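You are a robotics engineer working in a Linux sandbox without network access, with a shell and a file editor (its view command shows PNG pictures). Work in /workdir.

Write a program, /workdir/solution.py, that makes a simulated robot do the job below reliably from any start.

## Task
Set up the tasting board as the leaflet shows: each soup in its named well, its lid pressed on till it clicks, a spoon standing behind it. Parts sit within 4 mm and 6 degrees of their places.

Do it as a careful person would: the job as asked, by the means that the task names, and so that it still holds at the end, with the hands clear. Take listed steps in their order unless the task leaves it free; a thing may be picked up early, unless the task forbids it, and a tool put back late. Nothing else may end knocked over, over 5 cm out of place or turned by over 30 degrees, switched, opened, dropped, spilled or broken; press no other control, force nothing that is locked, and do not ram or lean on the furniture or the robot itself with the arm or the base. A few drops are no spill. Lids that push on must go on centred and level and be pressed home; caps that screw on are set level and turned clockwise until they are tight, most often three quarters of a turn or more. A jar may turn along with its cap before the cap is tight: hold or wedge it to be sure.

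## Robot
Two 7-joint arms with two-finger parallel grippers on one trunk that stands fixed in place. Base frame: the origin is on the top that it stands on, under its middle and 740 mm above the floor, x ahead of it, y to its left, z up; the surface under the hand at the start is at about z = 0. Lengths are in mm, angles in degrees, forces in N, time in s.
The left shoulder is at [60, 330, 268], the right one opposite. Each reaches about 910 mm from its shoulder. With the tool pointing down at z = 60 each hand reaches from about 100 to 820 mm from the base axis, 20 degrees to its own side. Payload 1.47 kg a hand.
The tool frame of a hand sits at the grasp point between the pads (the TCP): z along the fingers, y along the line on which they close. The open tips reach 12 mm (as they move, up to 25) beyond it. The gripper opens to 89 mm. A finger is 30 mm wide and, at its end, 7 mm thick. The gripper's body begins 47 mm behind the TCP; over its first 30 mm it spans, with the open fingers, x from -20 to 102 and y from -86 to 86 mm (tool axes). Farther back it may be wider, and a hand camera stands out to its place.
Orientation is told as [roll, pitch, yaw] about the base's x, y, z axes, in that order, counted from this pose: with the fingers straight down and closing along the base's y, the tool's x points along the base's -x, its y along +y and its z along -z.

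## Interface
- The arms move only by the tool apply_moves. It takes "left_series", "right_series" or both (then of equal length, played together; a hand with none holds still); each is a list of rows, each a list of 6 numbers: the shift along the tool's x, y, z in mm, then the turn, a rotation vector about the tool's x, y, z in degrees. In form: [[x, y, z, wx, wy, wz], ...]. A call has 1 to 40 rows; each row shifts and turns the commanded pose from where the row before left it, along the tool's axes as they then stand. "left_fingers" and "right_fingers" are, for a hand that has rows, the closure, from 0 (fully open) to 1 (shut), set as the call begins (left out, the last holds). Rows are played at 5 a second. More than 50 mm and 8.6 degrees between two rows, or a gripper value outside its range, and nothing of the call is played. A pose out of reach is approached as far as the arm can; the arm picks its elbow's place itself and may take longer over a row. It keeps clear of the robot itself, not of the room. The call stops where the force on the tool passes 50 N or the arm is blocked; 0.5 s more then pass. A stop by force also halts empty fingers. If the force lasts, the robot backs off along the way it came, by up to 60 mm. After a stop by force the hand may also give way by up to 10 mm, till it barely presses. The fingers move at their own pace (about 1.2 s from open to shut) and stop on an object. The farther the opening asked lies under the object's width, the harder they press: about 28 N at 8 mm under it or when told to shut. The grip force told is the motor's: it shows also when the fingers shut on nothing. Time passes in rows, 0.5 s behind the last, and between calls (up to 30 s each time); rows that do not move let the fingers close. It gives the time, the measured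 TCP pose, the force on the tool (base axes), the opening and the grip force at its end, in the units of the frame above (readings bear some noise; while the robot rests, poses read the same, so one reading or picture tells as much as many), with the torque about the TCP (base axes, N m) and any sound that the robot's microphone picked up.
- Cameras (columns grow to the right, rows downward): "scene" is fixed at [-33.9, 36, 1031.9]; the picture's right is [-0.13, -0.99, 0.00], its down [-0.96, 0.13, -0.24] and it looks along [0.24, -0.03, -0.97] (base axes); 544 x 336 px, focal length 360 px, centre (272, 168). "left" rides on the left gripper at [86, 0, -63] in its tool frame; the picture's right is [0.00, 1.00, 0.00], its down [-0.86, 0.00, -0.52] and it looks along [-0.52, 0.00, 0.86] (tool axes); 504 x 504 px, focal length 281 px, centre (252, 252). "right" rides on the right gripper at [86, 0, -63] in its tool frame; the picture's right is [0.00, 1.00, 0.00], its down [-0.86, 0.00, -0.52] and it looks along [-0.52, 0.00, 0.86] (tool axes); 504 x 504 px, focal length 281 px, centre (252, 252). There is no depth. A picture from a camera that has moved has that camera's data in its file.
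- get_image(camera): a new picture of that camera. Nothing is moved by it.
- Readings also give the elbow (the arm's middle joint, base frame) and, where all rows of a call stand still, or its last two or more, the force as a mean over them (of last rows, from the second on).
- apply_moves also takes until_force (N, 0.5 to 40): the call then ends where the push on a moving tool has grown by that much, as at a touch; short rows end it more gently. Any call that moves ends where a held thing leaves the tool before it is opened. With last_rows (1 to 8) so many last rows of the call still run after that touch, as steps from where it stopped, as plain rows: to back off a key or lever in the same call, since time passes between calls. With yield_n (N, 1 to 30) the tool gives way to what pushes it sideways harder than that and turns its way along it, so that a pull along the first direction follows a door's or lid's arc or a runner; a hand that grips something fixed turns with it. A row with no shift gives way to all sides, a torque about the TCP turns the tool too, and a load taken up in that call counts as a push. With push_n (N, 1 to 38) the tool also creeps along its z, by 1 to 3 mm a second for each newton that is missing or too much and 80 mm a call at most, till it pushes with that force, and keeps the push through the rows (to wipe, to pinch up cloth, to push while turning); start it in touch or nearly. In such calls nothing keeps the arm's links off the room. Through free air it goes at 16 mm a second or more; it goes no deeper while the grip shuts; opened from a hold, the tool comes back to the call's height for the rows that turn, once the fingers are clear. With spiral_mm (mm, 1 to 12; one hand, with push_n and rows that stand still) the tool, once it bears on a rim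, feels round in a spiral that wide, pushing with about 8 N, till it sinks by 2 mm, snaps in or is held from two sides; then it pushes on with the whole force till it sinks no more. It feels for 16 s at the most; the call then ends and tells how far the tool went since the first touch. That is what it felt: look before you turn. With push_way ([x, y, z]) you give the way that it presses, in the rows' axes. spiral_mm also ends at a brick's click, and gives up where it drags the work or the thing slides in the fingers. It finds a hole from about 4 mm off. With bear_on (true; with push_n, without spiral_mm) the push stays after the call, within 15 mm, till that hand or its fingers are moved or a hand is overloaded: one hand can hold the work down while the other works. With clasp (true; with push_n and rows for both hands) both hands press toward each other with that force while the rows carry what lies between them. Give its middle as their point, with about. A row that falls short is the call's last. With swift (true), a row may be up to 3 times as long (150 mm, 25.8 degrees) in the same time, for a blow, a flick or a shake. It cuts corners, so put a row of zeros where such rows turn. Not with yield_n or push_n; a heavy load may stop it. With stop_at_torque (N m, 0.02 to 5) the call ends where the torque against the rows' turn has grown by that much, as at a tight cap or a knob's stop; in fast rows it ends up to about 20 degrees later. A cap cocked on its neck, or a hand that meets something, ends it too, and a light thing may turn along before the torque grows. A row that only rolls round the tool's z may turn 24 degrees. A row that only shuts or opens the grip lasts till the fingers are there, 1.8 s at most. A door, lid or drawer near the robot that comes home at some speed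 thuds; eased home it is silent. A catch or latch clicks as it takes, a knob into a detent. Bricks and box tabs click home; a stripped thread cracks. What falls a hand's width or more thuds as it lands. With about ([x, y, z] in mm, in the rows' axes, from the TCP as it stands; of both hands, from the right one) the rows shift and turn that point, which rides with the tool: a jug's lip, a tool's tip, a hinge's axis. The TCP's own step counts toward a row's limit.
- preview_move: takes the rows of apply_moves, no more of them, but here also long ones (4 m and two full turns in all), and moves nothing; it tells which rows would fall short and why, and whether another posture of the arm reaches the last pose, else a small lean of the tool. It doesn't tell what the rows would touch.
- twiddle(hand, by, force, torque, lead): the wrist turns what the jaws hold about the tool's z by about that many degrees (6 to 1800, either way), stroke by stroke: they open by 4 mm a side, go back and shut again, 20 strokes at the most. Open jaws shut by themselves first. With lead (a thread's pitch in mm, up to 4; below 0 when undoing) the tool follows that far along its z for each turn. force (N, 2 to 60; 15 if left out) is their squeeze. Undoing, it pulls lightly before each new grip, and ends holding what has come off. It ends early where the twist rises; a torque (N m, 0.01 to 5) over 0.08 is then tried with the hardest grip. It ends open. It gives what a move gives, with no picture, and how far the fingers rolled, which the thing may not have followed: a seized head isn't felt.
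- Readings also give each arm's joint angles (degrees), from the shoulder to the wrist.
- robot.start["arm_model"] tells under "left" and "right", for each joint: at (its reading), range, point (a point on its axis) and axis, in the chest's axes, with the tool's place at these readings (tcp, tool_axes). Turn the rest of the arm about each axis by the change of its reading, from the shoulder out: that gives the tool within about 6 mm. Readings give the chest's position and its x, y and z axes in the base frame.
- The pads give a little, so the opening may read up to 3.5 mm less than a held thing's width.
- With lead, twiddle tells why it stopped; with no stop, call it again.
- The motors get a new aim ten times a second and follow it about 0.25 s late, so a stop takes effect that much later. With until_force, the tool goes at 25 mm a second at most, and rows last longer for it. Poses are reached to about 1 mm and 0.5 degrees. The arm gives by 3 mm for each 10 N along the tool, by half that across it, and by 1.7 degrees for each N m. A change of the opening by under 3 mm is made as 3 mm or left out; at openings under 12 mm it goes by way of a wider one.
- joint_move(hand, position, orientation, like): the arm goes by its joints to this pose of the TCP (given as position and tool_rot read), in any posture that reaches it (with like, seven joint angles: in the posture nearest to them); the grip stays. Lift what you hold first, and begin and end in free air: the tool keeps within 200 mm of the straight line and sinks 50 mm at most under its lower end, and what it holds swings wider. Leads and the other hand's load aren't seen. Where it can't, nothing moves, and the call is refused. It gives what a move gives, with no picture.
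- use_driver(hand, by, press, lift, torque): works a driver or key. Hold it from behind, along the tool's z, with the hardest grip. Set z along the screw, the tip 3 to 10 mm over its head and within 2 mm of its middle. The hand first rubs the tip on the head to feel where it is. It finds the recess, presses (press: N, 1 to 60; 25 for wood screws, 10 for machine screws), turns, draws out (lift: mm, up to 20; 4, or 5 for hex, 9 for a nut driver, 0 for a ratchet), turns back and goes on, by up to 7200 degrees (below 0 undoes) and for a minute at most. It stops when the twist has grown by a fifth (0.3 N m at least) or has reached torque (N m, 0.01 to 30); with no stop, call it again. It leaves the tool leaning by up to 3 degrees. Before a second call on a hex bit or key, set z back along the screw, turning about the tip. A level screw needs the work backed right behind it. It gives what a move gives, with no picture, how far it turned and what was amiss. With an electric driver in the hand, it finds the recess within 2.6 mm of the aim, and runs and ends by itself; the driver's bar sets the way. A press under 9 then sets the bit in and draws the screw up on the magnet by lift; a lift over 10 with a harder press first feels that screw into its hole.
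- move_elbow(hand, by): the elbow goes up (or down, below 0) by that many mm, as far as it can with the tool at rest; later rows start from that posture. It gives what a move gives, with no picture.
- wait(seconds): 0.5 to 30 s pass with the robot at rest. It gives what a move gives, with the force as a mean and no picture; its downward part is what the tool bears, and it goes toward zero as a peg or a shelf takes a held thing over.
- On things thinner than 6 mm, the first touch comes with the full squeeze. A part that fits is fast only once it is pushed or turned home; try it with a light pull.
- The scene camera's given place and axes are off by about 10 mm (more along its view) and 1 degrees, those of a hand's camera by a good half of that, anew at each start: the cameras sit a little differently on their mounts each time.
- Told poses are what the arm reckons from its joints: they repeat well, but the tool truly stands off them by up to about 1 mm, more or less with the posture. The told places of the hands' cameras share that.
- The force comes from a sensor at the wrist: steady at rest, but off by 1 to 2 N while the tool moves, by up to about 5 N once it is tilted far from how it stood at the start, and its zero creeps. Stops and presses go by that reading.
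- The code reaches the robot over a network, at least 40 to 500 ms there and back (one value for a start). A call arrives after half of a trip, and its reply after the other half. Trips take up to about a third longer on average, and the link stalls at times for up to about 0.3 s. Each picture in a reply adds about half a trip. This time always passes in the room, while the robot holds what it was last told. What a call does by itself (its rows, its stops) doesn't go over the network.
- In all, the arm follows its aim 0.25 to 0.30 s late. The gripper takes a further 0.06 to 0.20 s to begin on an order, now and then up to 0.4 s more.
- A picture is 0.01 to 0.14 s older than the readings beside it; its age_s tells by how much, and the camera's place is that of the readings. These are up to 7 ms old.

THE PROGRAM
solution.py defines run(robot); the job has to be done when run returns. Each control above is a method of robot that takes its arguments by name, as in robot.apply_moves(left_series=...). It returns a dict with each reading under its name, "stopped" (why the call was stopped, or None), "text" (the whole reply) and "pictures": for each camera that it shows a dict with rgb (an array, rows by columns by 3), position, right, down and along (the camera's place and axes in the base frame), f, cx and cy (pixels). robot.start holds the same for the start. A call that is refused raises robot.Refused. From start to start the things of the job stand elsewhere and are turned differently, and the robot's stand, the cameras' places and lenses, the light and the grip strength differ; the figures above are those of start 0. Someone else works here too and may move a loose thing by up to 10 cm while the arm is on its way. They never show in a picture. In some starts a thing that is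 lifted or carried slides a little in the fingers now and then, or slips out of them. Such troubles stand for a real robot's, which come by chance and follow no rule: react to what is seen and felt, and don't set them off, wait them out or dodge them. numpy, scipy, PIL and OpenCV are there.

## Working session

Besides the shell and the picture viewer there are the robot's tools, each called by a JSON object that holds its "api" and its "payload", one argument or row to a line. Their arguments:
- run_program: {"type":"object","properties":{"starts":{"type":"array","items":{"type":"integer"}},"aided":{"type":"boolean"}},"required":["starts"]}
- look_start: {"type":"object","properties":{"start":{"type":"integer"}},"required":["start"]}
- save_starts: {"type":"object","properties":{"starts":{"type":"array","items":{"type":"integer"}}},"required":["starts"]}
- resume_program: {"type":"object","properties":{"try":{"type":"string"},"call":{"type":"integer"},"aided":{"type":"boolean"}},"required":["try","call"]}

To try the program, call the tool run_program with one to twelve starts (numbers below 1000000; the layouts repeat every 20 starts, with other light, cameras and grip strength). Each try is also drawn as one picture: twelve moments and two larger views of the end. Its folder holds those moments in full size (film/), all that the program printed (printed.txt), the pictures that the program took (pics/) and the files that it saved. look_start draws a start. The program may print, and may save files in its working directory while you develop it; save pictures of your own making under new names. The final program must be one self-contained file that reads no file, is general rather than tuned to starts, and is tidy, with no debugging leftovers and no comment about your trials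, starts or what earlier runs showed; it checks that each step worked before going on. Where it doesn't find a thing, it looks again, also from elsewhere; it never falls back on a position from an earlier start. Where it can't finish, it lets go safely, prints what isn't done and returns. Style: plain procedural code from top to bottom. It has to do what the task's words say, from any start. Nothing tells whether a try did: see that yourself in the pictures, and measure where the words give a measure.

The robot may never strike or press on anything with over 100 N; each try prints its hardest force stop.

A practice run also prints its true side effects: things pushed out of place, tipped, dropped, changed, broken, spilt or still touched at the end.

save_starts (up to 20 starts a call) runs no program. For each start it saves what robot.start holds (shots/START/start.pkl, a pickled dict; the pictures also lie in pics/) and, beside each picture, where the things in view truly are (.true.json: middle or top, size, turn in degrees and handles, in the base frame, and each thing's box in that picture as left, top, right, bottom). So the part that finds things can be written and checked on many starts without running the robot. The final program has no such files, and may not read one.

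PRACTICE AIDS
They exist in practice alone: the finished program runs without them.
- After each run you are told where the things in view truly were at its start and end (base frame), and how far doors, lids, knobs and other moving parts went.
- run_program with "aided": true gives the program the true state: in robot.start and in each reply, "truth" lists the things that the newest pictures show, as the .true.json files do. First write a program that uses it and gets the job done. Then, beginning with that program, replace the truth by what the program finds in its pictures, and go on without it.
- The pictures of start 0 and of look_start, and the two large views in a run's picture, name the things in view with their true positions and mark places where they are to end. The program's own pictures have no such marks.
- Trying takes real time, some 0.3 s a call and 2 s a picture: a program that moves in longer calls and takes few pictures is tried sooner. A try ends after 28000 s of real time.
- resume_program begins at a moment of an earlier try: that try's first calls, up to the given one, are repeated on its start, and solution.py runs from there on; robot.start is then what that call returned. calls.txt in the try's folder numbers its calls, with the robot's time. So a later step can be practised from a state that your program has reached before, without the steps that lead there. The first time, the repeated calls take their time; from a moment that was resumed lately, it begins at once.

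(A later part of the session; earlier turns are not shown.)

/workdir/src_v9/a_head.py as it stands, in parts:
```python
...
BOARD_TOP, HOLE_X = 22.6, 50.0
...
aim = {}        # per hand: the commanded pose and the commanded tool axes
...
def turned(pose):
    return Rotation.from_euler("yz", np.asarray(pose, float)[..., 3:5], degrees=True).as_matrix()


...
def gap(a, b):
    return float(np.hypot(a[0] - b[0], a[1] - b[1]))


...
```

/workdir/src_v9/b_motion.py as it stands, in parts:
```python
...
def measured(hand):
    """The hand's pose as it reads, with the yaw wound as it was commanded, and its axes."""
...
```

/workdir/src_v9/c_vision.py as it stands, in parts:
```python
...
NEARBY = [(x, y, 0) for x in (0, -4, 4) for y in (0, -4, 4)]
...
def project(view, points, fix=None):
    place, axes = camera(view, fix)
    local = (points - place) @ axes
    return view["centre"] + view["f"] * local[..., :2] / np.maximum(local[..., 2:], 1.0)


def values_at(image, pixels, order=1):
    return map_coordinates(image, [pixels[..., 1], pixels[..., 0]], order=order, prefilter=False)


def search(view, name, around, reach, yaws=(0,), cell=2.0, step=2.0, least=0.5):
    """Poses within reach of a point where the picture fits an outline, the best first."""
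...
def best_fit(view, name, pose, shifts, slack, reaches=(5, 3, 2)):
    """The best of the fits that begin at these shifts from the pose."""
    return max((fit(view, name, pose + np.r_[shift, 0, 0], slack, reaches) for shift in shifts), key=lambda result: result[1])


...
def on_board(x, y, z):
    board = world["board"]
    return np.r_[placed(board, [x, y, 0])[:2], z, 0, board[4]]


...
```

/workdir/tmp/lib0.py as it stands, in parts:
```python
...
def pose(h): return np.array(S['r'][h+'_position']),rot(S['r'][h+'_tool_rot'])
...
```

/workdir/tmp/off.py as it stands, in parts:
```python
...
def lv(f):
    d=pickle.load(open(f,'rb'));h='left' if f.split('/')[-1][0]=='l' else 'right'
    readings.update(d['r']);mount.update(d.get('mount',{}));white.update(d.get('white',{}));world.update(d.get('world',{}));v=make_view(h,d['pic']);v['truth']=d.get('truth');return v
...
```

View /workdir/tmp/a.png

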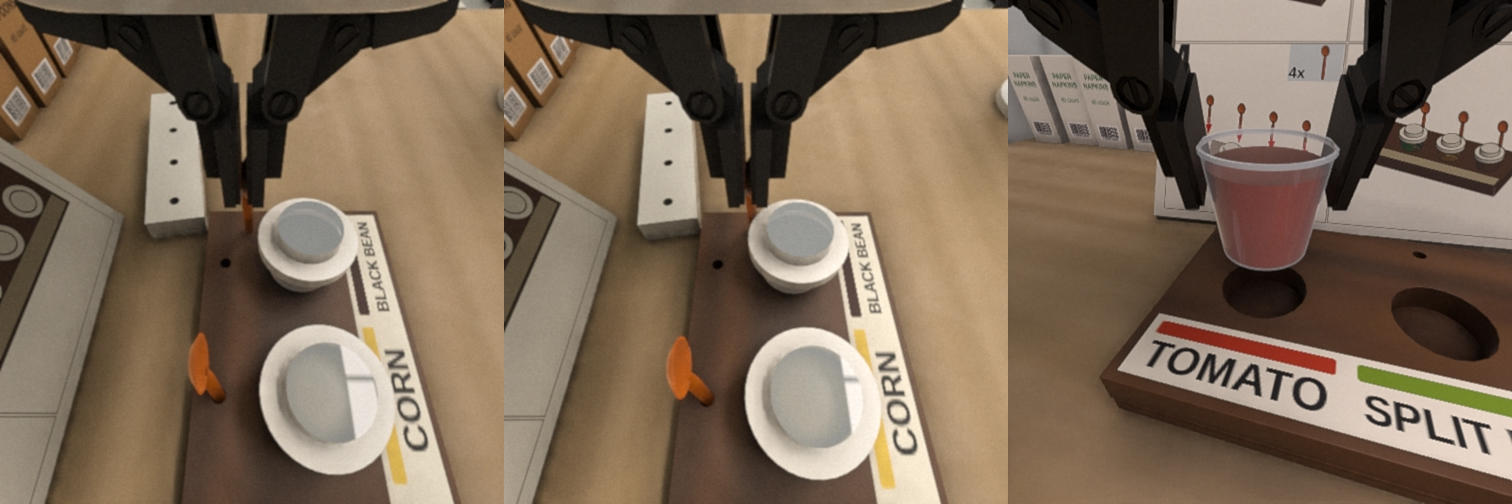

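```bash
cd /workdir/tmp && cat > t86.py <<'EOF'
from off import *
import re
rows=[]
for run in sorted(glob.glob('/workdir/runs/05[0134]_*')+glob.glob('/workdir/runs/049_*')):
    L=open(run+'/log.txt').read().split('\n')
    for i,l in enumerate(L):
        if '# held cup' in l and ' PIC ' in L[i-1] and any('== deliver' in x for x in L[i-5:i]):
            w=L[i-1].split(); f=f"{run}/{w[1]}{int(w[0]):03d}.pkl"
            v=lv(f); aim.clear(); pose,axes=measured(v['hand'])
            T=[t for t in v['truth'] if 'soup' in t['name'] and gap(t['centre'],pose)<15]
            if not T: continue
            m=re.search(r'\[([^]]*)\] (\S+) (\S+)',l); d=np.array(m[1].split(),float)
            seat=[x for x in L[i:i+8] if '# seat' in x]
            sz=float(re.search(r'\[([^]]*)\]',seat[0])[1].split()[2]) if seat else np.nan
            mk=np.array(re.search(r'\[([^]]*)\]',L[i+1])[1].split(),float)
            h=turned([0,0,0,0,pose[4]]).T
            tr=h@(np.array(T[0]['centre'])-pose[:3])
            rows.append((round(pose[3]),*(h@axes@d),float(m[2]),float(m[3]),*tr,T[0]['tilt'],sz,f))
pickle.dump(rows,open('held.pkl','wb'))
A=np.array([r[:-1] for r in rows])
for p in sorted(set(A[:,0])):
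    B=A[A[:,0]==p]; print('pitch',p,len(B),'fit-exp mean',B[:,1:5].mean(0),'sd',B[:,1:5].std(0),'share',B[:,5].mean().round(2),B[:,5].min(),'truth-tcp',B[:,6:9].mean(0),B[:,6:9].std(0),'early',(B[:,10]>4).sum())
for r in rows:
    if r[10]>4 or abs(r[1])>1.5 or abs(r[4])>2 or r[9]>1: print(np.array(r[:-1]),r[-1][14:])
EOF
python3 t86.py
cat > t87.py <<'EOF'
from off import *
import re
out=[]
for run in sorted(glob.glob('/workdir/runs/05[0134]_*')):
    L=open(run+'/log.txt').read().split('\n')
    for i,l in enumerate(L):
        if '# tip' in l:
            w=L[i-1].split(); f=f"{run}/{w[1]}{int(w[0]):03d}.pkl"
            v=lv(f); aim.clear(); pose,axes=measured(v['hand'])
            y=int(re.search(r'set_spoon \S+ (\S+)',[x for x in L[:i] if '== set_spoon' in x][-1])[1])
            hole=best_fit(v,'hole',on_board(HOLE_X,y,BOARD_TOP),NEARBY,(3,3,0,0,0))[0]
            tip=np.r_[hole[:2]-np.array(re.findall(r'\[([^]]*)\]',l)[1].split(),float),BOARD_TOP]
            pts=np.array(list(product((-2,0,2),(-2,0,2),range(4,16,2))))+tip
            out.append((values_at(v['orange'],project(v,pts)).mean(),f[14:]))
print(len(out)); print([(round(float(a),1),b) for a,b in sorted(out)[:12]])
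EOF
python3 t87.py
```

```text
pitch -32.0 8 fit-exp mean [ 0.9   0.36 -1.34  0.12] sd [1.33 0.4  1.48 0.34] share 0.38 0.0 truth-tcp [  0.45  -0.09 -23.88] [0.86 0.57 0.78] early 1
pitch -24.0 15 fit-exp mean [-0.49  0.03 -1.12 -0.25] sd [0.97 0.61 2.17 0.87] share 0.73 0.51 truth-tcp [  0.58  -0.13 -24.2 ] [0.79 0.39 2.04] early 2
pitch -16.0 20 fit-exp mean [-0.42  0.15 -0.71  0.01] sd [0.59 0.5  0.59 0.55] share 0.78 0.54 truth-tcp [  0.4   -0.02 -23.16] [0.75 0.45 0.73] early 3
pitch -8.0 16 fit-exp mean [-0.06  0.06 -0.98 -0.12] sd [0.68 0.51 0.62 0.33] share 0.86 0.78 truth-tcp [  0.98   0.14 -23.94] [0.89 0.54 0.83] early 0
pitch 0.0 116 fit-exp mean [-0.1   0.12 -0.98 -0.07] sd [0.48 0.58 1.1  0.17] share 0.87 0.55 truth-tcp [  0.55  -0.03 -23.77] [0.83 0.45 1.19] early 1
pitch 12.0 4 fit-exp mean [-0.76  0.2  -0.45 -0.2 ] sd [0.35 0.97 0.25 0.21] share 0.91 0.84 truth-tcp [  0.12  -0.11 -23.5 ] [0.56 0.53 0.31] early 0
[-24.    -2.02  -0.8   -0.14  -1.72   0.69   0.88   0.18 -24.     0.    14.8 ] 049_start52/l047.pkl
[-16.    -1.47  -0.1   -0.33  -0.66   0.66   1.3   -0.5  -20.7    1.    13.9 ] 049_start56/r085.pkl
[-16.    -1.79   0.6    1.15   0.92   0.54  -0.64   0.07 -23.6    0.     2.4 ] 049_start56/l156.pkl
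[-32.     2.77   0.08  -3.69  -0.35   0.57   0.14   0.04 -24.4    0.    -1.4 ] 049_start60/l096.pkl
[-32.     0.     0.     0.    -0.2    0.     0.14  -1.41 -24.9    3.     2.6 ] 049_start62/l076.pkl
[-16.     0.1    0.51  -1.43  -0.02   0.86   0.4   -0.3  -23.7    0.    21.7 ] 049_start63/l041.pkl
[  0.    -0.7   -0.2   -0.6    0.08   0.82  -0.3   -0.3  -22.7    0.    23.1 ] 050_start64/l097.pkl
[-16.    -1.18  -0.5   -0.23  -0.12   0.76  -1.     0.4  -23.1    0.    24.1 ] 050_start65/l040.pkl
[-24.    -1.51  -1.1    0.2   -1.75   0.67   0.81   0.3  -23.6    0.     1.3 ] 050_start72/l047.pkl
[  0.    -0.3    1.07  -7.5    0.05   0.55  -0.35   1.59 -29.8    3.     0.1 ] 051_start88/l065.pkl
[  0.    -2.    -0.31   1.5   -1.04   0.74   0.29   0.08 -24.3    0.     2.8 ] 054_start90/l072.pkl
[-24.    -2.33  -0.     0.06  -1.46   0.77   0.16  -0.56 -24.7    0.    14.3 ] 054_start92/l047.pkl
[-32.     3.46   0.9   -3.85   0.65   0.52   0.07   0.27 -23.8    0.    10.5 ] 054_start93/l094.pkl
[ -8.    -2.16   0.8    1.01  -1.25   0.79   1.3    1.1  -23.     0.     2.8 ] 054_start94/l039.pkl
[  0.     0.1    2.5   -1.5    0.25   0.68   0.43   1.95 -24.8    5.     1.2 ] 054_start94/l057.pkl
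140
[(1.5, '054_start90/r369.pkl'), (1.8, '054_start90/r346.pkl'), (2.0, '054_start90/r362.pkl'), (2.2, '054_start90/r354.pkl'), (11.4, '050_start68/r274.pkl'), (28.3, '054_start90/r494.pkl'), (31.6, '051_start88/r275.pkl'), (40.4, '050_start64/r540.pkl'), (41.1, '054_start96/r270.pkl'), (43.2, '054_start93/r305.pkl'), (44.4, '050_start72/r277.pkl'), (45.2, '054_start96/r294.pkl')]
```

```bash
cd /workdir && wc -l src/* && cat build.sh && cat src/a_head* src/b_motion*
```

```text
   87 src/a_head.py
  202 src/b_motion.py
  103 src/c_stray.py
  332 src/c_vision.py
  208 src/d_plan.py
   26 src/dev0.py
   45 src/dev1.py
   20 src/dev2.py
  577 src/e_job.py
   62 src/z_dev.py
 1662 total
#!/bin/sh
cd /workdir
cat src/a_head.py src/b_motion.py src/c_vision.py src/c_stray.py src/d_plan.py src/e_job.py > solution.py
if [ "$1" = final ]; then python3 tmp/strip.py; else cat src/z_dev.py >> solution.py; fi
python3 -m py_compile solution.py && wc -l solution.py
"""Sets up the soup tasting board: cups into their wells, lids pressed on, spoons stood behind.

Lengths are in mm and angles in degrees, in the base frame. A pose is (x, y, z, pitch, yaw).
For a hand, the pitch leans the tool about the line on which its fingers close, and the yaw
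counts on past half a turn, so that it also tells how far the wrist is wound.
"""
from itertools import product

import cv2
import numpy as np
from scipy.ndimage import map_coordinates
from scipy.optimize import least_squares, minimize
from scipy.spatial.transform import Rotation

SIDE = {"left": 1, "right": -1}
OTHER = {"left": "right", "right": "left"}
SHOULDER = {"left": np.array([60.0, 330, 268]), "right": np.array([60.0, -330, 268])}
LEAST_SPAN = {"left": 140, "right": 100}   # a folded arm may swing its elbow out, and on the left is a wall
TOOL_DOWN = np.diag([-1.0, 1.0, -1.0])
FULL_WIDTH = 88.8
EASY, CRAMPED, BENT_BACK, BLOCKED = range(4)
TRIALS = ((10, EASY), (40, CRAMPED), (60, BENT_BACK))   # how many of the best ways are tried at each strain

# The board, in its own axes: x away from the label strip, y along the row of wells.
WELL_YS = (120, 40, -40, -120)
BOARD_TOP, HOLE_X = 22.6, 50.0
TABLE_HALF, TABLE_BACK = 600, 265   # the free top, counted from the board in its middle
BLOCK_YS = (66, 22, -22, -66)
BLOCK_TOP, BLOCK_FLOOR = 22.0, 6.0
BOWL_MIDDLE = 76.0                  # along a spoon from the end of its handle
CARRY_HEIGHT = 32.0                 # of a carried thing's underside over the bare table
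SLIDE_ROOM = 24.0                   # and over other things, as it may slide down in the fingers
PATIENCE = 2400                     # s after which nothing more is begun
SOUP_HUES = {"tomato": 15, "corn": 51, "split pea": 75}
DARK_SOUP = "black bean"

# A tint is log(red / green), log(blue / green). Per soup: the way in which the tint of its cup
# differs from that of the wood, and by how much at least.
WOOD_TINT = (0.14, -0.2)
SOUP_TINTS = {"tomato": (1, 0, 0.08), "corn": (0, -1, 0.03), "split pea": (-0.8, -0.6, 0.05), "black bean": (-0.5, 0.87, 0.1)}

# A thing's pose is that of its marked point: a cup's rim, a lid's flange, a spoon's lower end.
# Per kind: that point's height over the thing's underside and its height where the thing belongs,
# how far the TCP stands above it in the grip, the thing's radius, and its width in the grip.
KINDS = {
    "cup": {"depth": 44.2, "to": 53.2, "above": 1.0, "radius": 26.0, "open": 70, "shut": 46, "width": 50},
    "lid": {"depth": 7.4, "to": 56.6, "above": 25.0, "radius": 28.4, "open": 52, "shut": 28, "width": 37},
    "spoon": {"depth": 0.0, "to": 9.0, "above": 73.0, "radius": 3.0, "open": 30, "shut": 0, "width": 6},
}
# Where along its axis a fallen thing may be gripped, the best place first.
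FALLEN_GRIPS = {"cup": (-2,), "lid": (-3.7,), "spoon": (42, 33, 24, 15)}
# How far the hand may lean to set a righted thing down. A lid may drop the last bit.
PUT_PITCHES = {"cup": (-30, 70), "lid": (-60, 70)}

readings = {}   # the robot's latest readings
sounds = []     # what has been heard since the thing in hand was taken to its place
aim = {}        # per hand: the commanded pose and the commanded tool axes
mount = {}      # per hand: how its camera really sits (a shift and a turn in the camera's axes)
white = {}      # per hand: the colour that white has in its camera
world = {}      # what was last seen of the things on the table


def turned(pose):
    return Rotation.from_euler("yz", np.asarray(pose, float)[..., 3:5], degrees=True).as_matrix()


def placed(pose, points):
    """Points given in the axes of a thing at this pose, in the base frame."""
    return np.asarray(points, float) @ turned(pose).T + pose[:3]


def gap(a, b):
    return float(np.hypot(a[0] - b[0], a[1] - b[1]))


def at_height(pose, z):
    return np.r_[pose[:2], z, pose[3:]]


def raised(pose, by):
    return pose + np.array([0, 0, by, 0, 0])


class Stuck(Exception):
    """A step cannot be done; the text tells why."""


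# ---------------------------------------------------------------- moving the arms

def tool_axes(pose):
    return turned(pose) @ TOOL_DOWN


def bearing(hand, pose):
    out = np.asarray(pose)[..., :2] - SHOULDER[hand][:2]
    return np.degrees(np.arctan2(out[..., 1], out[..., 0]))


def winding(hand, pose):
    """How far the last joint is turned, from 0 at one end of its range to 360 at the other."""
    return SIDE[hand] * (np.asarray(pose)[..., 4] - bearing(hand, pose))


def arm_span(hand, poses):
    """About how far the wrist stands from the shoulder at these poses."""
    along = tool_axes(poses)[..., 2]
    flange = poses[..., :3] - 247 * along - SHOULDER[hand]
    depth = (flange * along).sum(axis=-1)
    return np.hypot(depth, np.sqrt((flange ** 2).sum(axis=-1) - depth ** 2) - 76)


def within_reach(hand, poses):
    """Whether the arm takes these poses neither stretched, folded nor wound to its end."""
    flange, span = poses[..., :3] - 247 * tool_axes(poses)[..., 2], arm_span(hand, poses)
    own, other = (np.linalg.norm((flange - SHOULDER[arm])[..., :2], axis=-1) for arm in (hand, OTHER[hand]))
    clear = (other > 230) & ((own > 205) | (flange[..., 2] > 230))
    return clear & (span > LEAST_SPAN[hand]) & (span < 630) & (np.abs(winding(hand, poses) - 180) < 148)


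def measured(hand):
    """The hand's pose as it reads, with the yaw wound as it was commanded, and its axes."""
    place, turn = np.array(readings[hand + "_position"]), readings[hand + "_tool_rot"]
    axes = Rotation.from_euler("xyz", turn, degrees=True).as_matrix()
    wound = aim[hand][0][4] if hand in aim else bearing(hand, place) + SIDE[hand] * (readings[hand + "_joint angles"][6] + 180)
    yaw = np.degrees(np.arctan2(-axes[0, 1], axes[1, 1]))
    pitch = np.degrees(np.arctan2(-axes[2, 0], axes[2, 2]))
    return np.r_[place, pitch, yaw + 360 * round((wound - yaw) / 360)], axes @ TOOL_DOWN


def steps_along(start, waypoints, step, turn=7.5):
    """Poses from start through the waypoints, a row apart, easing in and out of each long leg."""
    poses = []
    for end in np.array(waypoints, float):
        span = max(np.linalg.norm(end[:3] - start[:3]) / step, np.hypot(*(end[3:] - start[3:])) / turn)
        pace = np.ones(max(int(np.ceil(span)), 1))
        if span > 1.5 and 8 < step <= 50:
            pace = np.r_[0.4, pace, 0.4]
        poses += [start + (end - start) * part for part in np.cumsum(pace) / pace.sum()]
        start = end
    return np.array(poses)


def rows_for(hand, poses):
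    place, axes = aim[hand][0][:3], aim[hand][1]
    rows = []
    for pose in poses:
        new_axes = tool_axes(pose)
        turn = Rotation.from_matrix(axes.T @ new_axes).as_rotvec(degrees=True)
        rows.append(np.r_[axes.T @ (pose[:3] - place), turn].tolist())
        place, axes = pose[:3], new_axes
    return {hand + "_series": rows}


def arm_frames(hand, joints):
    """A point on each joint's axis, those axes, and the tool's place and axes, at these angles."""
    model, points, axes = readings["arm_model"][hand], [], []
    steps = Rotation.from_rotvec(model["axis"] * (joints - model["at"])[:, None], degrees=True).as_matrix()
    turn, shift = np.eye(3), np.array(readings["chest position"])
    for point, axis, step in zip(np.array(model["point"]), np.array(model["axis"]), steps):
        points.append(turn @ point + shift)
        axes.append(turn @ axis)
        turn, shift = turn @ step, shift + turn @ (point - step @ point)
    return np.array(points), np.array(axes), turn @ model["tcp"] + shift, turn @ np.transpose(model["tool_axes"])


def strain(hand, waypoints):
    """Follows the arm through the waypoints as it goes with the least motion of its joints. Gives
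    BLOCKED if it might meet the side wall or the table, BENT_BACK if the wrist would bend the wrong
    way, CRAMPED if the elbow would swing far or a joint near its end. An arm that would meet the
    trunk or a joint's end swings its elbow out instead, which for the left one is to the wall."""
    joints, worst = np.array(readings[hand + "_joint angles"], float), EASY
    ends = np.maximum(np.abs(joints) + 0.5, [165, 180, 165, 177, 165, 180, 180])
    floor = min(arm_frames(hand, joints)[0][4, 2] - 1, 80)
    for pose in steps_along(aim[hand][0], waypoints, 25):
        points, axes, place, tool = arm_frames(hand, joints)
        forearm = points[4] + axes[4] * (axes[4] @ (points[3] - points[4]))
        leftmost = max(points[3, 1] + 90 * abs(axes[3, 1]), forearm[1] + 40, *points[4:, 1])
        at_trunk = (np.abs(np.linspace(points[3], points[4], 12)) < [45, 90, 330]).all(axis=1).any()
        swings_out = hand == "left" and (at_trunk or (np.abs(joints) > ends).any())
        if leftmost > world["middle"][1] + TABLE_HALF - 70 or swings_out or points[4, 2] < floor:
            return BLOCKED
        cramped = abs(axes[3, 2]) > 0.72 or joints[3] > 174 or np.abs(joints[[0, 2, 4]]).max() > 150
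        worst = max(worst, CRAMPED * cramped, BENT_BACK * (joints[5] < 0))
        error = np.r_[pose[:3] - place, 300 * Rotation.from_matrix(tool_axes(pose) @ tool.T).as_rotvec()]
        joints += np.degrees(np.linalg.lstsq(np.vstack([np.cross(axes, place - points).T, 300 * axes.T]), error, rcond=1e-3)[0])
    return worst


def can_follow(robot, hand, waypoints, allowed=BENT_BACK):
    """Whether the arm would get through the waypoints with no more than that strain."""
    if strain(hand, waypoints) > allowed:
        return False
    try:
        reply = robot.preview_move(**rows_for(hand, steps_along(aim[hand][0], waypoints, 300, 45)))
    except robot.Refused:
        return False
    return "fall short" not in reply["text"]


def move(robot, hand, waypoints, step=45, width=None, rest=0, retreat=True, **options):
    """Moves through the waypoints; returns why the arm stopped early, or None. An arm that has
    run into something goes back a little along its way and lifts its elbow."""
    poses = steps_along(aim[hand][0], waypoints, step)
    poses = np.vstack([poses] + [poses[-1:]] * rest)
    if width is not None:
        options[hand + "_fingers"] = float(np.clip(1 - width / FULL_WIDTH, 0, 1))
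    for first in range(0, len(poses), 40):
        part = poses[first:first + 40]
        reply = robot.apply_moves(**rows_for(hand, part), **options)
        readings.update(reply)
        sounds.extend(line for line in reply["text"].splitlines() if line.startswith("heard"))
        stopped = reply["stopped"] or ("out of reach" if "out of reach" in reply["text"] else None)
        if not stopped:
            aim[hand] = part[-1], tool_axes(part[-1])
            continue
        reached = np.argmin(np.linalg.norm(part[:, :3] - readings[hand + "_position"], axis=1))
        back = np.vstack([aim[hand][0], part[:reached]])[:-5:-1]
        nearest = at_height(part[reached], readings[hand + "_position"][2])
        aim[hand] = nearest, tool_axes(nearest)
        if "row's line" not in stopped:
            aim[hand] = measured(hand)
        if retreat and ("leant on" in reply["text"] or "something outside" in stopped):
            move(robot, hand, back, retreat=False)
            readings.update(robot.move_elbow(hand=hand, by=150))
        return stopped
    return None


def set_fingers(robot, hand, width):
    move(robot, hand, [aim[hand][0]], width=width)
    return readings[hand + "_gripper_width"]


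def rise(robot, hand, z, step=30):
    """Goes straight up to that height, if the hand is lower."""
    top = at_height(aim[hand][0], z)
    for _ in range(3):
        if aim[hand][0][2] < z - 0.5:
            move(robot, hand, [top], step)


def lower(robot, hand, pose, force, step=4):
    """Goes gently down to a pose, taking out what the arm lags sideways; tells of a touch."""
    for left, pace in ((10, 5), (0, step)):
        if aim[hand][0][2] > pose[2] + left + 0.5:
            lag = np.clip(aim[hand][0][:2] - measured(hand)[0][:2], -1.5, 1.5)
            if move(robot, hand, [pose + np.r_[lag, left, 0, 0]], pace, until_force=force):
                return True
    return False


def way_between(start, pose, height):
    """Waypoints from start to a pose, at that height or above, over the open middle of the table."""
    first, last = (at_height(place, max(place[2], height)) for place in (start, pose))
    way = [first, last, pose]
    if gap(first, last) > 90 or abs(first[4] - last[4]) > 20:
        way[1:1] = [np.r_[np.clip(place[0], 270, world["middle"][0] + 55), place[1:]] for place in (first, last)]
    return [place for place, before in zip(way, [start] + way) if np.abs(place - before).max() > 0.01] or [pose]


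def travel(robot, hand, pose, height, step=45, width=None):
    """Takes an empty hand to a pose by way of that height; returns why it didn't get there, or None."""
    park(robot, OTHER[hand])
    if strain(hand, way_between(aim[hand][0], pose, height)) > CRAMPED:
        park(robot, hand)
    way = way_between(aim[hand][0], pose, height)
    return "no room for the elbow" if strain(hand, way) == BLOCKED else move(robot, hand, way, step, width)


def park(robot, hand):
    """Takes the hand aside and sets the elbow up; the left one leans away from the wall."""
    side, here = SIDE[hand], aim[hand][0]
    pose = np.array([350, side * max(side * world["middle"][1] + 400, 340), 330, 0, side * 90.0])
    lean = 25 * (hand == "left")
    joints = [-side * bearing(hand, pose) - lean, -35, 0.7 * lean, 130, 0.4 * lean, 85, winding(hand, pose) - 180]
    if np.abs(here - pose).max() < 10 and abs(readings[hand + "_joint angles"][0] - joints[0]) < 25:
        return
    clear = np.r_[np.clip(here[0], 270, world["middle"][0] + 55), here[1], max(here[2], 260), here[3:]]
    if np.abs(clear - here).max() > 1:
        move(robot, hand, [at_height(here, max(here[2], 190)), clear])
    try:
        readings.update(robot.joint_move(hand=hand, position=pose[:3].tolist(), orientation=[0.0, 0.0, pose[4]], like=joints))
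        aim[hand] = pose, tool_axes(pose)
        if readings["stopped"]:
            aim[hand] = measured(hand)
    except robot.Refused:
        move(robot, hand, [pose])
```

```bash
cd /workdir && cat src/c_vision*
```

```text
# ---------------------------------------------------------------- outlines of the things
# An outline is a list of edge points (x, y, z), each with the level direction (dx, dy) in
# which the picture gets brighter there.

def circle(radius, count, brighter, x=0, y=0, z=0):
    """A round edge; brighter is 1 where the outside is the brighter side, else -1."""
    angles = np.arange(count) * 2 * np.pi / count
    return [(x + radius * c, y + radius * s, z, brighter * c, brighter * s)
            for c, s in zip(np.cos(angles), np.sin(angles))]


def bead(radius, brighter):
    """An edge of a cup's rolled rim as it shows from the side of -x, but for where the pads touch."""
    return [(x, y, -0.95 * brighter * x / radius, dx, dy) for x, y, _, dx, dy in circle(radius, 32, brighter) if abs(y) < 0.95 * radius]


def oblong(x0, x1, half, pitch, z=0):
    """The edge of a bright oblong."""
    along, across = np.arange(-half + 5, half - 4, pitch), np.arange(x0 + 4, x1 - 3, pitch / 3)
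    return ([(x, y, z, way, 0) for x, way in ((x0, 1), (x1, -1)) for y in along]
            + [(x, way * half, z, 0, -way) for way in (1, -1) for x in across])


def loop(wide, long, z, across=0, count=20):
    """Points round an oval and a step ahead of each; it lies level, or upright if across is 2."""
    angles = np.arange(count)[:, None] * 2 * np.pi / count + [0, 0.1]
    points = np.zeros((count, 2, 3)) + [0, 0, z]
    points[..., 1] += wide * np.sin(angles)
    points[..., across] += long * np.cos(angles)
    return points


def handle(length, pitch):
    """The end of a spoon's handle and that much of its sides."""
    return ([point for point in circle(3, 20, -1) if point[0] < 0]
            + [(x, 3 * way, 0, 0, -way) for way in (1, -1) for x in np.arange(0, length, pitch)])


STRIP_EDGE = oblong(-58, -30, 160.2, 10, z=0.4)
HOLE_EDGES = [point for y in WELL_YS for point in circle(3.6, 10, 1, x=HOLE_X, y=y)]
WELL_EDGES = [point for y in WELL_YS for point in circle(20.7, 20, 1, y=y)]

# Each outline comes with the layer of the picture in which it shows best.
OUTLINES = {name: (layer, np.array(points, float)) for name, layer, points in (
    ("board", "grey", STRIP_EDGE + HOLE_EDGES),
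    ("bare board", "grey", STRIP_EDGE + HOLE_EDGES + WELL_EDGES),
    ("well", "grey", circle(20.7, 32, 1)),
    ("hole", "grey", circle(3.6, 20, 1)),
    ("cup", "blue", circle(25.7, 32, -1) + circle(23.8, 32, 1)),
    ("far cup", "blue", circle(26.6, 24, -1) + circle(22.6, 24, 1)),
    ("held cup", "blue", bead(25.3, -1) + bead(23.8, 1) + [point for point in circle(18.5, 36, -1, z=-43.1) if point[0] < -4]),
    ("lid", "blue", circle(28.4, 48, -1)),
    ("held lid", "blue", circle(18.2, 32, -1, z=10.6) + [point for point in circle(28.4, 48, -1, z=-7.4) if point[0] < -8]),
    ("block", "blue", oblong(-22, 22, 85, 8)),
    ("leaflet", "blue", [(0, y, 0, 1, 0) for y in range(-200, 201, 20)] + 3 * [(8, 214, 0, 0, -1), (8, -214, 0, 0, 1)]),
    ("tip", "warm", handle(7, 1.5)),
)}
SPOON_PARTS = np.array([np.vstack([loop(9.4, 16.3, BOWL_MIDDLE, 2) - [1.6, 0, 0], loop(6, 8.4, BOWL_MIDDLE, 2) + [1.3, 0, 0]]),
                        np.vstack([loop(2.8, 2.8, 14), loop(2.8, 2.8, 60)])])[:, :, 0]
NEARBY = [(x, y, 0) for x in (0, -4, 4) for y in (0, -4, 4)]


def hand_boxes(width):
    """The fingers, their links, the body and the camera as boxes (low, high) in tool axes."""
    half, tip = width / 2, 25 - 13 * (width / FULL_WIDTH) ** 3
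    boxes = []
    for way in (1, -1):
        boxes += [np.sort([[-15, way * half, tip - 40], [15, way * (half + 12), tip]], axis=0),
                  np.sort([[-18, way * (half + 4), -47], [18, way * (half + 36), tip - 36]], axis=0)]
    return np.array(boxes + [[[-40, -half - 42, -260], [40, half + 42, -47]], [[0, -40, -110], [102, 40, -47]]])


# ---------------------------------------------------------------- seeing

def make_view(hand, picture):
    """A picture with its camera, and with a mask of what the fingers leave free."""
    left, _, right = np.linalg.svd(np.array([picture["right"], picture["down"], picture["along"]], float).T)
    view = {"hand": hand, "told place": np.array(picture["position"], float), "told axes": left @ right,
            "f": picture["f"], "centre": np.array([picture["cx"], picture["cy"]]) - 0.5,
            "rgb": picture["rgb"].astype(np.float32)}
    view["blue"] = cv2.GaussianBlur(view["rgb"][..., 2], (0, 0), 0.6)
    view["grey"] = cv2.GaussianBlur(view["rgb"].mean(axis=2), (0, 0), 0.6)
    balanced = cv2.GaussianBlur(view["rgb"], (0, 0), 0.6) * np.float32(255 / white[hand])
    hue = cv2.cvtColor(balanced, cv2.COLOR_RGB2HSV)[..., 0]
    warmth = balanced[..., 0] - 1.7 * balanced[..., 2]
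    view["warm"] = np.clip(warmth, 0, 40)
    view["orange"] = np.clip(warmth, 0, 80) * np.clip((14 - np.abs(hue - 25)) / 4, 0, 1)
    view["free"] = np.zeros(view["grey"].shape, np.float32)
    view["free"][4:-4, 4:-4] = 1
    pose, axes = measured(hand)
    for box in hand_boxes(readings[hand + "_gripper_width"])[:4]:
        hide(view, np.array(list(product(*box.T))) @ axes.T + pose[:3])
    return view


def hide(view, points):
    """Masks the part of the picture that a body with these corners covers."""
    cv2.fillConvexPoly(view["free"], cv2.convexHull(np.clip(project(view, points), -5000, 5000).astype(np.int32)), 0)


def look(robot, hand):
    return make_view(hand, robot.get_image(camera=hand)["pictures"][hand])


def camera(view, fix=None):
    fix = mount[view["hand"]] if fix is None else fix
    axes = view["told axes"]
    return view["told place"] + axes @ fix[:3], axes @ Rotation.from_rotvec(fix[3:], degrees=True).as_matrix()


def project(view, points, fix=None):
    place, axes = camera(view, fix)
    local = (points - place) @ axes
    return view["centre"] + view["f"] * local[..., :2] / np.maximum(local[..., 2:], 1.0)


def values_at(image, pixels, order=1):
    return map_coordinates(image, [pixels[..., 1], pixels[..., 0]], order=order, prefilter=False)


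def search(view, name, around, reach, yaws=(0,), cell=2.0, step=2.0, least=0.5):
    """Poses within reach of a point where the picture fits an outline, the best first."""
    layer, outline = OUTLINES[name]
    margin, size = int((np.hypot(*outline[:, :2].T).max() + step) / cell) + 2, int(reach / cell)
    ticks = np.arange(-size - margin, size + margin + 1) * cell
    grid = np.stack(np.meshgrid(ticks, ticks, [0], indexing="ij"), axis=-1)[:, :, 0] + around[:3]
    pixels = project(view, grid).astype(np.float32)
    top = np.log(cv2.remap(view[layer], pixels, None, cv2.INTER_LINEAR) + 10)
    top[cv2.remap(view["free"], pixels, None, cv2.INTER_NEAREST) == 0] = np.nan
    scores = np.zeros((len(yaws), 2 * size + 1, 2 * size + 1), np.float32)
    for score, yaw in zip(scores, yaws):
        turn = turned([0, 0, 0, 0, yaw])[:2, :2]
        for point in outline:
            sides = [np.rint(turn @ (point[:2] + way * step * point[3:5]) / cell).astype(int) + margin for way in (1, -1)]
            bright, dark = (top[row:row + 2 * size + 1, column:column + 2 * size + 1] for row, column in sides)
            score += np.nan_to_num(np.tanh((bright - dark) / 0.15)) / len(outline)
    best = scores.max(axis=0)
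    spread = int(20 / cell) * 2 + 1
    peaks = np.argwhere((best >= least) & (best == cv2.dilate(best, np.ones((spread, spread)))))
    peaks = sorted(map(tuple, peaks), key=lambda peak: -best[peak])[:10]
    return [(np.r_[grid[row + margin, column + margin], 0, yaws[scores[:, row, column].argmax()]], best[row, column])
            for row, column in peaks]


def match_edges(view, name, pose, reach):
    """For each point of the outline at this pose: the edge nearby in the picture, if any."""
    layer, outline = OUTLINES[name]
    points, ways = outline[:, :3], np.c_[outline[:, 3:], np.zeros(len(outline))]
    pixels, beside, ahead = (project(view, placed(pose, points + shift)) for shift in (0, np.cross(ways, [0, 0, 0.1]), 0.1 * ways))
    normals = (beside - pixels)[:, ::-1] * [1, -1]
    normals *= np.sign((normals * (ahead - pixels)).sum(axis=1, keepdims=True)) / (np.linalg.norm(normals, axis=1, keepdims=True) + 1e-9)
    ticks = np.arange(-reach - 0.75, reach + 0.76, 0.25)
    profiles = values_at(view[layer], pixels[:, None] + ticks[:, None] * normals[:, None], order=3)
    slopes = profiles[:, 4:] - profiles[:, :-4]
    peak = np.clip(slopes.argmax(axis=1), 1, slopes.shape[1] - 2)
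    before, at, after = (slopes[np.arange(len(peak)), peak + k] for k in (-1, 0, 1))
    offsets = ticks[2:-2][peak] + 0.125 * np.clip((before - after) / (before - 2 * at + after - 1e-9), -2, 2)
    visible = values_at(view["free"], pixels, order=0) > 0
    found = visible & (at > 1 + 0.02 * profiles.mean(axis=1)) & (np.abs(offsets) < reach)
    return points[found], (pixels + offsets[:, None] * normals)[found], normals[found], visible.sum()


def misfit(view, match, pose, fix=None):
    points, pixels, normals, _ = match
    return ((project(view, placed(pose, points), fix) - pixels) * normals).sum(axis=1)


def fit(view, name, pose, slack, reaches=(5, 3, 2)):
    """Draws an outline onto the edges in the picture; slack tells how far each part of the
    pose may be off. Returns the pose and the share of the visible outline that bears it out."""
    first, slack = np.array(pose, float), np.array(slack, float)
    change = np.zeros(5)
    for reach in reaches:
        match = match_edges(view, name, first + change * slack, reach)
        if len(match[0]) < 8 or match[3] < 0.3 * len(OUTLINES[name][1]):
            return first, 0.0

        def errors(trial):
            off = misfit(view, match, first + trial * slack) / (0.2 * reach)
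            return np.r_[np.sign(off) * np.sqrt(np.log1p(off ** 2)), trial]

        change = least_squares(errors, change, max_nfev=20).x
    pose = first + change * slack
    return pose, (np.abs(misfit(view, match, pose)) < 1.0).sum() / match[3]


def best_fit(view, name, pose, shifts, slack, reaches=(5, 3, 2)):
    """The best of the fits that begin at these shifts from the pose."""
    return max((fit(view, name, pose + np.r_[shift, 0, 0], slack, reaches) for shift in shifts), key=lambda result: result[1])


def colour_at(view, points):
    pixels = project(view, np.array(points, float))
    pixels = pixels[values_at(view["free"], pixels, order=0) > 0]
    if len(pixels) < 0.5 * len(points):
        return None
    return np.median([values_at(view["rgb"][..., band], pixels) for band in range(3)], axis=1)


def soup_of(view, colour, backdrop):
    """Which soup has this colour. Glare only adds white, so the white part is left out; shade
    makes a colour dark, but not dull."""
    light, around = (np.array([colour, backdrop]) / white[view["hand"]]) ** 2.2
    tint = light - light.min()
    if tint.max() < min(0.27 * around.max(), 0.65 * light.max()):
        return DARK_SOUP
    hue = cv2.cvtColor(np.float32([[tint ** (1 / 2.2)]]), cv2.COLOR_RGB2HSV)[0, 0, 0]
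    return min(SOUP_HUES, key=lambda soup: abs((hue - SOUP_HUES[soup] + 180) % 360 - 180))


def soup_in(view, cup):
    colour = colour_at(view, placed(cup, np.array(circle(6, 8, 1, z=-8) + circle(11, 8, 1, z=-8))[:, :3]))
    return None if colour is None else soup_of(view, colour, np.median(view["rgb"][view["free"] > 0], axis=0))


def spoon_in(view, hole):
    """Whether a spoon's handle rises from the hole."""
    points = np.array(list(product((-2, 0, 2), (-2, 0, 2), range(4, 16, 2)))) + hole[:3]
    return values_at(view["orange"], project(view, points)).mean() > 2.5


def spoon_end(view, guess):
    """Where the rounded end of a held spoon rests on the board, or None if it isn't near the guess.
    Its outline is taken to face the camera."""
    ball = np.r_[guess[:2], BOARD_TOP + KINDS["spoon"]["radius"]]
    x, y, z = ball - camera(view)[0]
    facing = np.r_[ball, np.degrees([-np.arctan2(np.hypot(x, y), -z), np.arctan2(y, x)])]
    for spread in (1, 2.5):
        ball, share = best_fit(view, "tip", facing, spread * np.array(NEARBY), (4, 3, 0, 0, 0))
        if share > 0.5:
            return np.r_[ball[:2], BOARD_TOP]
    return None


def find_board(view, name, around, reach):
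    """The board's pose, from that outline of it; None if it isn't in view. The wells are all
    alike, so a pose that is one well off fits too, only less well."""
    around = at_height(around, BOARD_TOP)
    poses = [pose for pose, _ in search(view, name, around, reach, np.arange(-30, 31, 2.0), 3, 4, least=0.25)[:4]]
    fits = [fit(view, name, pose, (9, 9, 8, 0, 3), (12, 8, 5, 3, 2)) for pose in poses + [around]]
    pose, share = max(fits, key=lambda result: result[1])
    return pose if share > 0.77 else None


def calibrate(hand, matches, board):
    """Works out how the camera sits, from views of the board with the wrist turned several ways."""
    def errors(values):
        fix, board, shifts = values[:6], np.r_[values[6:8], BOARD_TOP, 0, values[8]], values[9:].reshape(-1, 3)
        offs = [misfit(view, match, board + np.r_[shift, 0, 0], fix) / 0.3 for (view, match), shift in zip(matches, shifts)]
        offs = np.concatenate(offs)
        return np.r_[np.sign(offs) * np.sqrt(2 * np.sqrt(1 + offs ** 2) - 2), fix * [0.2, 0.2, 0.12, 2, 2, 2], 4 * shifts.ravel()]

    first = np.r_[mount[hand], board[[0, 1, 4]], np.zeros(3 * len(matches))]
    values = least_squares(errors, first, max_nfev=40).x
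    mount[hand] = values[:6]
    return np.r_[values[6:8], BOARD_TOP, 0, values[8]]


def on_board(x, y, z):
    board = world["board"]
    return np.r_[placed(board, [x, y, 0])[:2], z, 0, board[4]]


def in_block(y):
    block = world["block"]
    return np.r_[placed(block, [0, y, 0])[:2], BLOCK_FLOOR, 0, block[4]]


def over_board(poses, margin=0):
    local = np.abs((poses[..., :3] - world["board"][:3]) @ turned(world["board"]))
    return (local[..., 0] < 63 + margin) & (local[..., 1] < 165 + margin)


def loose(pose):
    """Whether a place lies on the free top: not on the board, nor among the stock behind."""
    middle = world["middle"]
    return not over_board(pose) and 0 < pose[0] < middle[0] + TABLE_BACK and abs(pose[1] - middle[1]) < TABLE_HALF


def find_block(view, around, reach):
    fits = [fit(view, "block", pose, (4, 4, 0, 0, 3))
            for pose, _ in search(view, "block", np.r_[around[:2], BLOCK_TOP], reach, np.arange(-90, 90, 5.0), 3, 5, least=0.7)[:3]]
    fits = [(share, pose) for pose, share in fits if share > 0.8 and loose(pose)]
    return max(fits, key=lambda pair: pair[0])[1] if fits else None


def notice(view, around, reach):
    """Notes the loose cups and lids that the view shows within reach of a point."""
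    for pose, _ in search(view, "far cup", np.r_[around[:2], KINDS["cup"]["depth"]], reach, cell=1, least=0.65):
        soup = soup_in(view, pose)
        if soup and loose(pose):
            world["cups"] = {name: cup for name, cup in world["cups"].items() if gap(cup, pose) > 25} | {soup: pose}
    for pose, _ in search(view, "lid", np.r_[around[:2], KINDS["lid"]["depth"]], reach, step=4, least=0.7):
        pose, share = fit(view, "lid", pose, (4, 4, 0, 0, 0))
        colour = colour_at(view, placed(pose, np.array(circle(24, 16, 1))[:, :3]))
        pale = colour is not None and np.ptp(np.log(colour / white[view["hand"]])) < 0.25
        if share > 0.85 and pale and loose(pose):
            world["lids"] = [lid for lid in world["lids"] if gap(lid, pose) > 35] + [pose]


def stance_of(view, y):
    """From right above the spoon behind the well at y, by fitting its silhouette: its hole's pose at
    the height of the bowl, and the spoon's lean (x, y) and twist in degrees. None if it isn't there."""
    lid, share = best_fit(view, "lid", on_board(0, y, KINDS["lid"]["to"]), 2 * np.array(NEARBY), (3, 3, 2, 0, 0))
    hole = raised(target_of("spoon", y), BOWL_MIDDLE)
    if share > 0.6:
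        hole[:2] = placed(lid, [HOLE_X, 0, 0])[:2]
    ticks = np.arange(-24, 24, 0.25)
    grid = np.stack(np.meshgrid(ticks, ticks, [0]), axis=-1)[:, :, 0]
    pixels, eye = project(view, placed(hole, grid)), (camera(view)[0] - hole[:3]) @ turned(hole)
    blot = grid[values_at(view["orange"], pixels) > 30]
    if len(blot) < 300:
        return None
    warm = values_at(view["rgb"] @ ([255, 0, -255] / white[view["hand"]]), pixels, order=3)
    warm = np.clip((warm - np.percentile(warm, 30, axis=0) - 36) / 20, -1, 1)

    def mismatch(stance):
        axes = turned([0, 0, 0, 0, stance[2]]).T + np.outer([0, 0, 1], np.radians([*stance[:2], 0]))
        points = SPOON_PARTS @ axes + [*stance[3:], -BOWL_MIDDLE] - eye
        mask = np.zeros(warm.shape, np.uint8)
        for part in (eye - points * eye[2] / points[..., 2:])[..., :2]:
            cv2.fillConvexPoly(mask, cv2.convexHull(np.int32((part + 24) * 64 + 0.5)), 255, cv2.LINE_AA, 4)
        return stance[3:] @ stance[3:] - (mask * warm).sum() / (255 * 16)

    starts = np.array([[np.r_[0.87 * blot.mean(axis=0)[:2], twist + half, 0, 0] for half in (0, 180)] for twist in range(0, 180, 10)])
    steps = np.vstack([np.zeros(5), np.diag([1.5, 1.5, 8, 1, 1])])
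    fits = [minimize(mismatch, start, method="Nelder-Mead", options={"initial_simplex": start + steps, "xatol": 0.05, "fatol": 0.05})
            for start in min(starts, key=lambda pair: sum(map(mismatch, pair)))]
    stance = min(fits, key=lambda result: result.fun).x
    return hole, stance[:2], (stance[2] + 180) % 360 - 180
```

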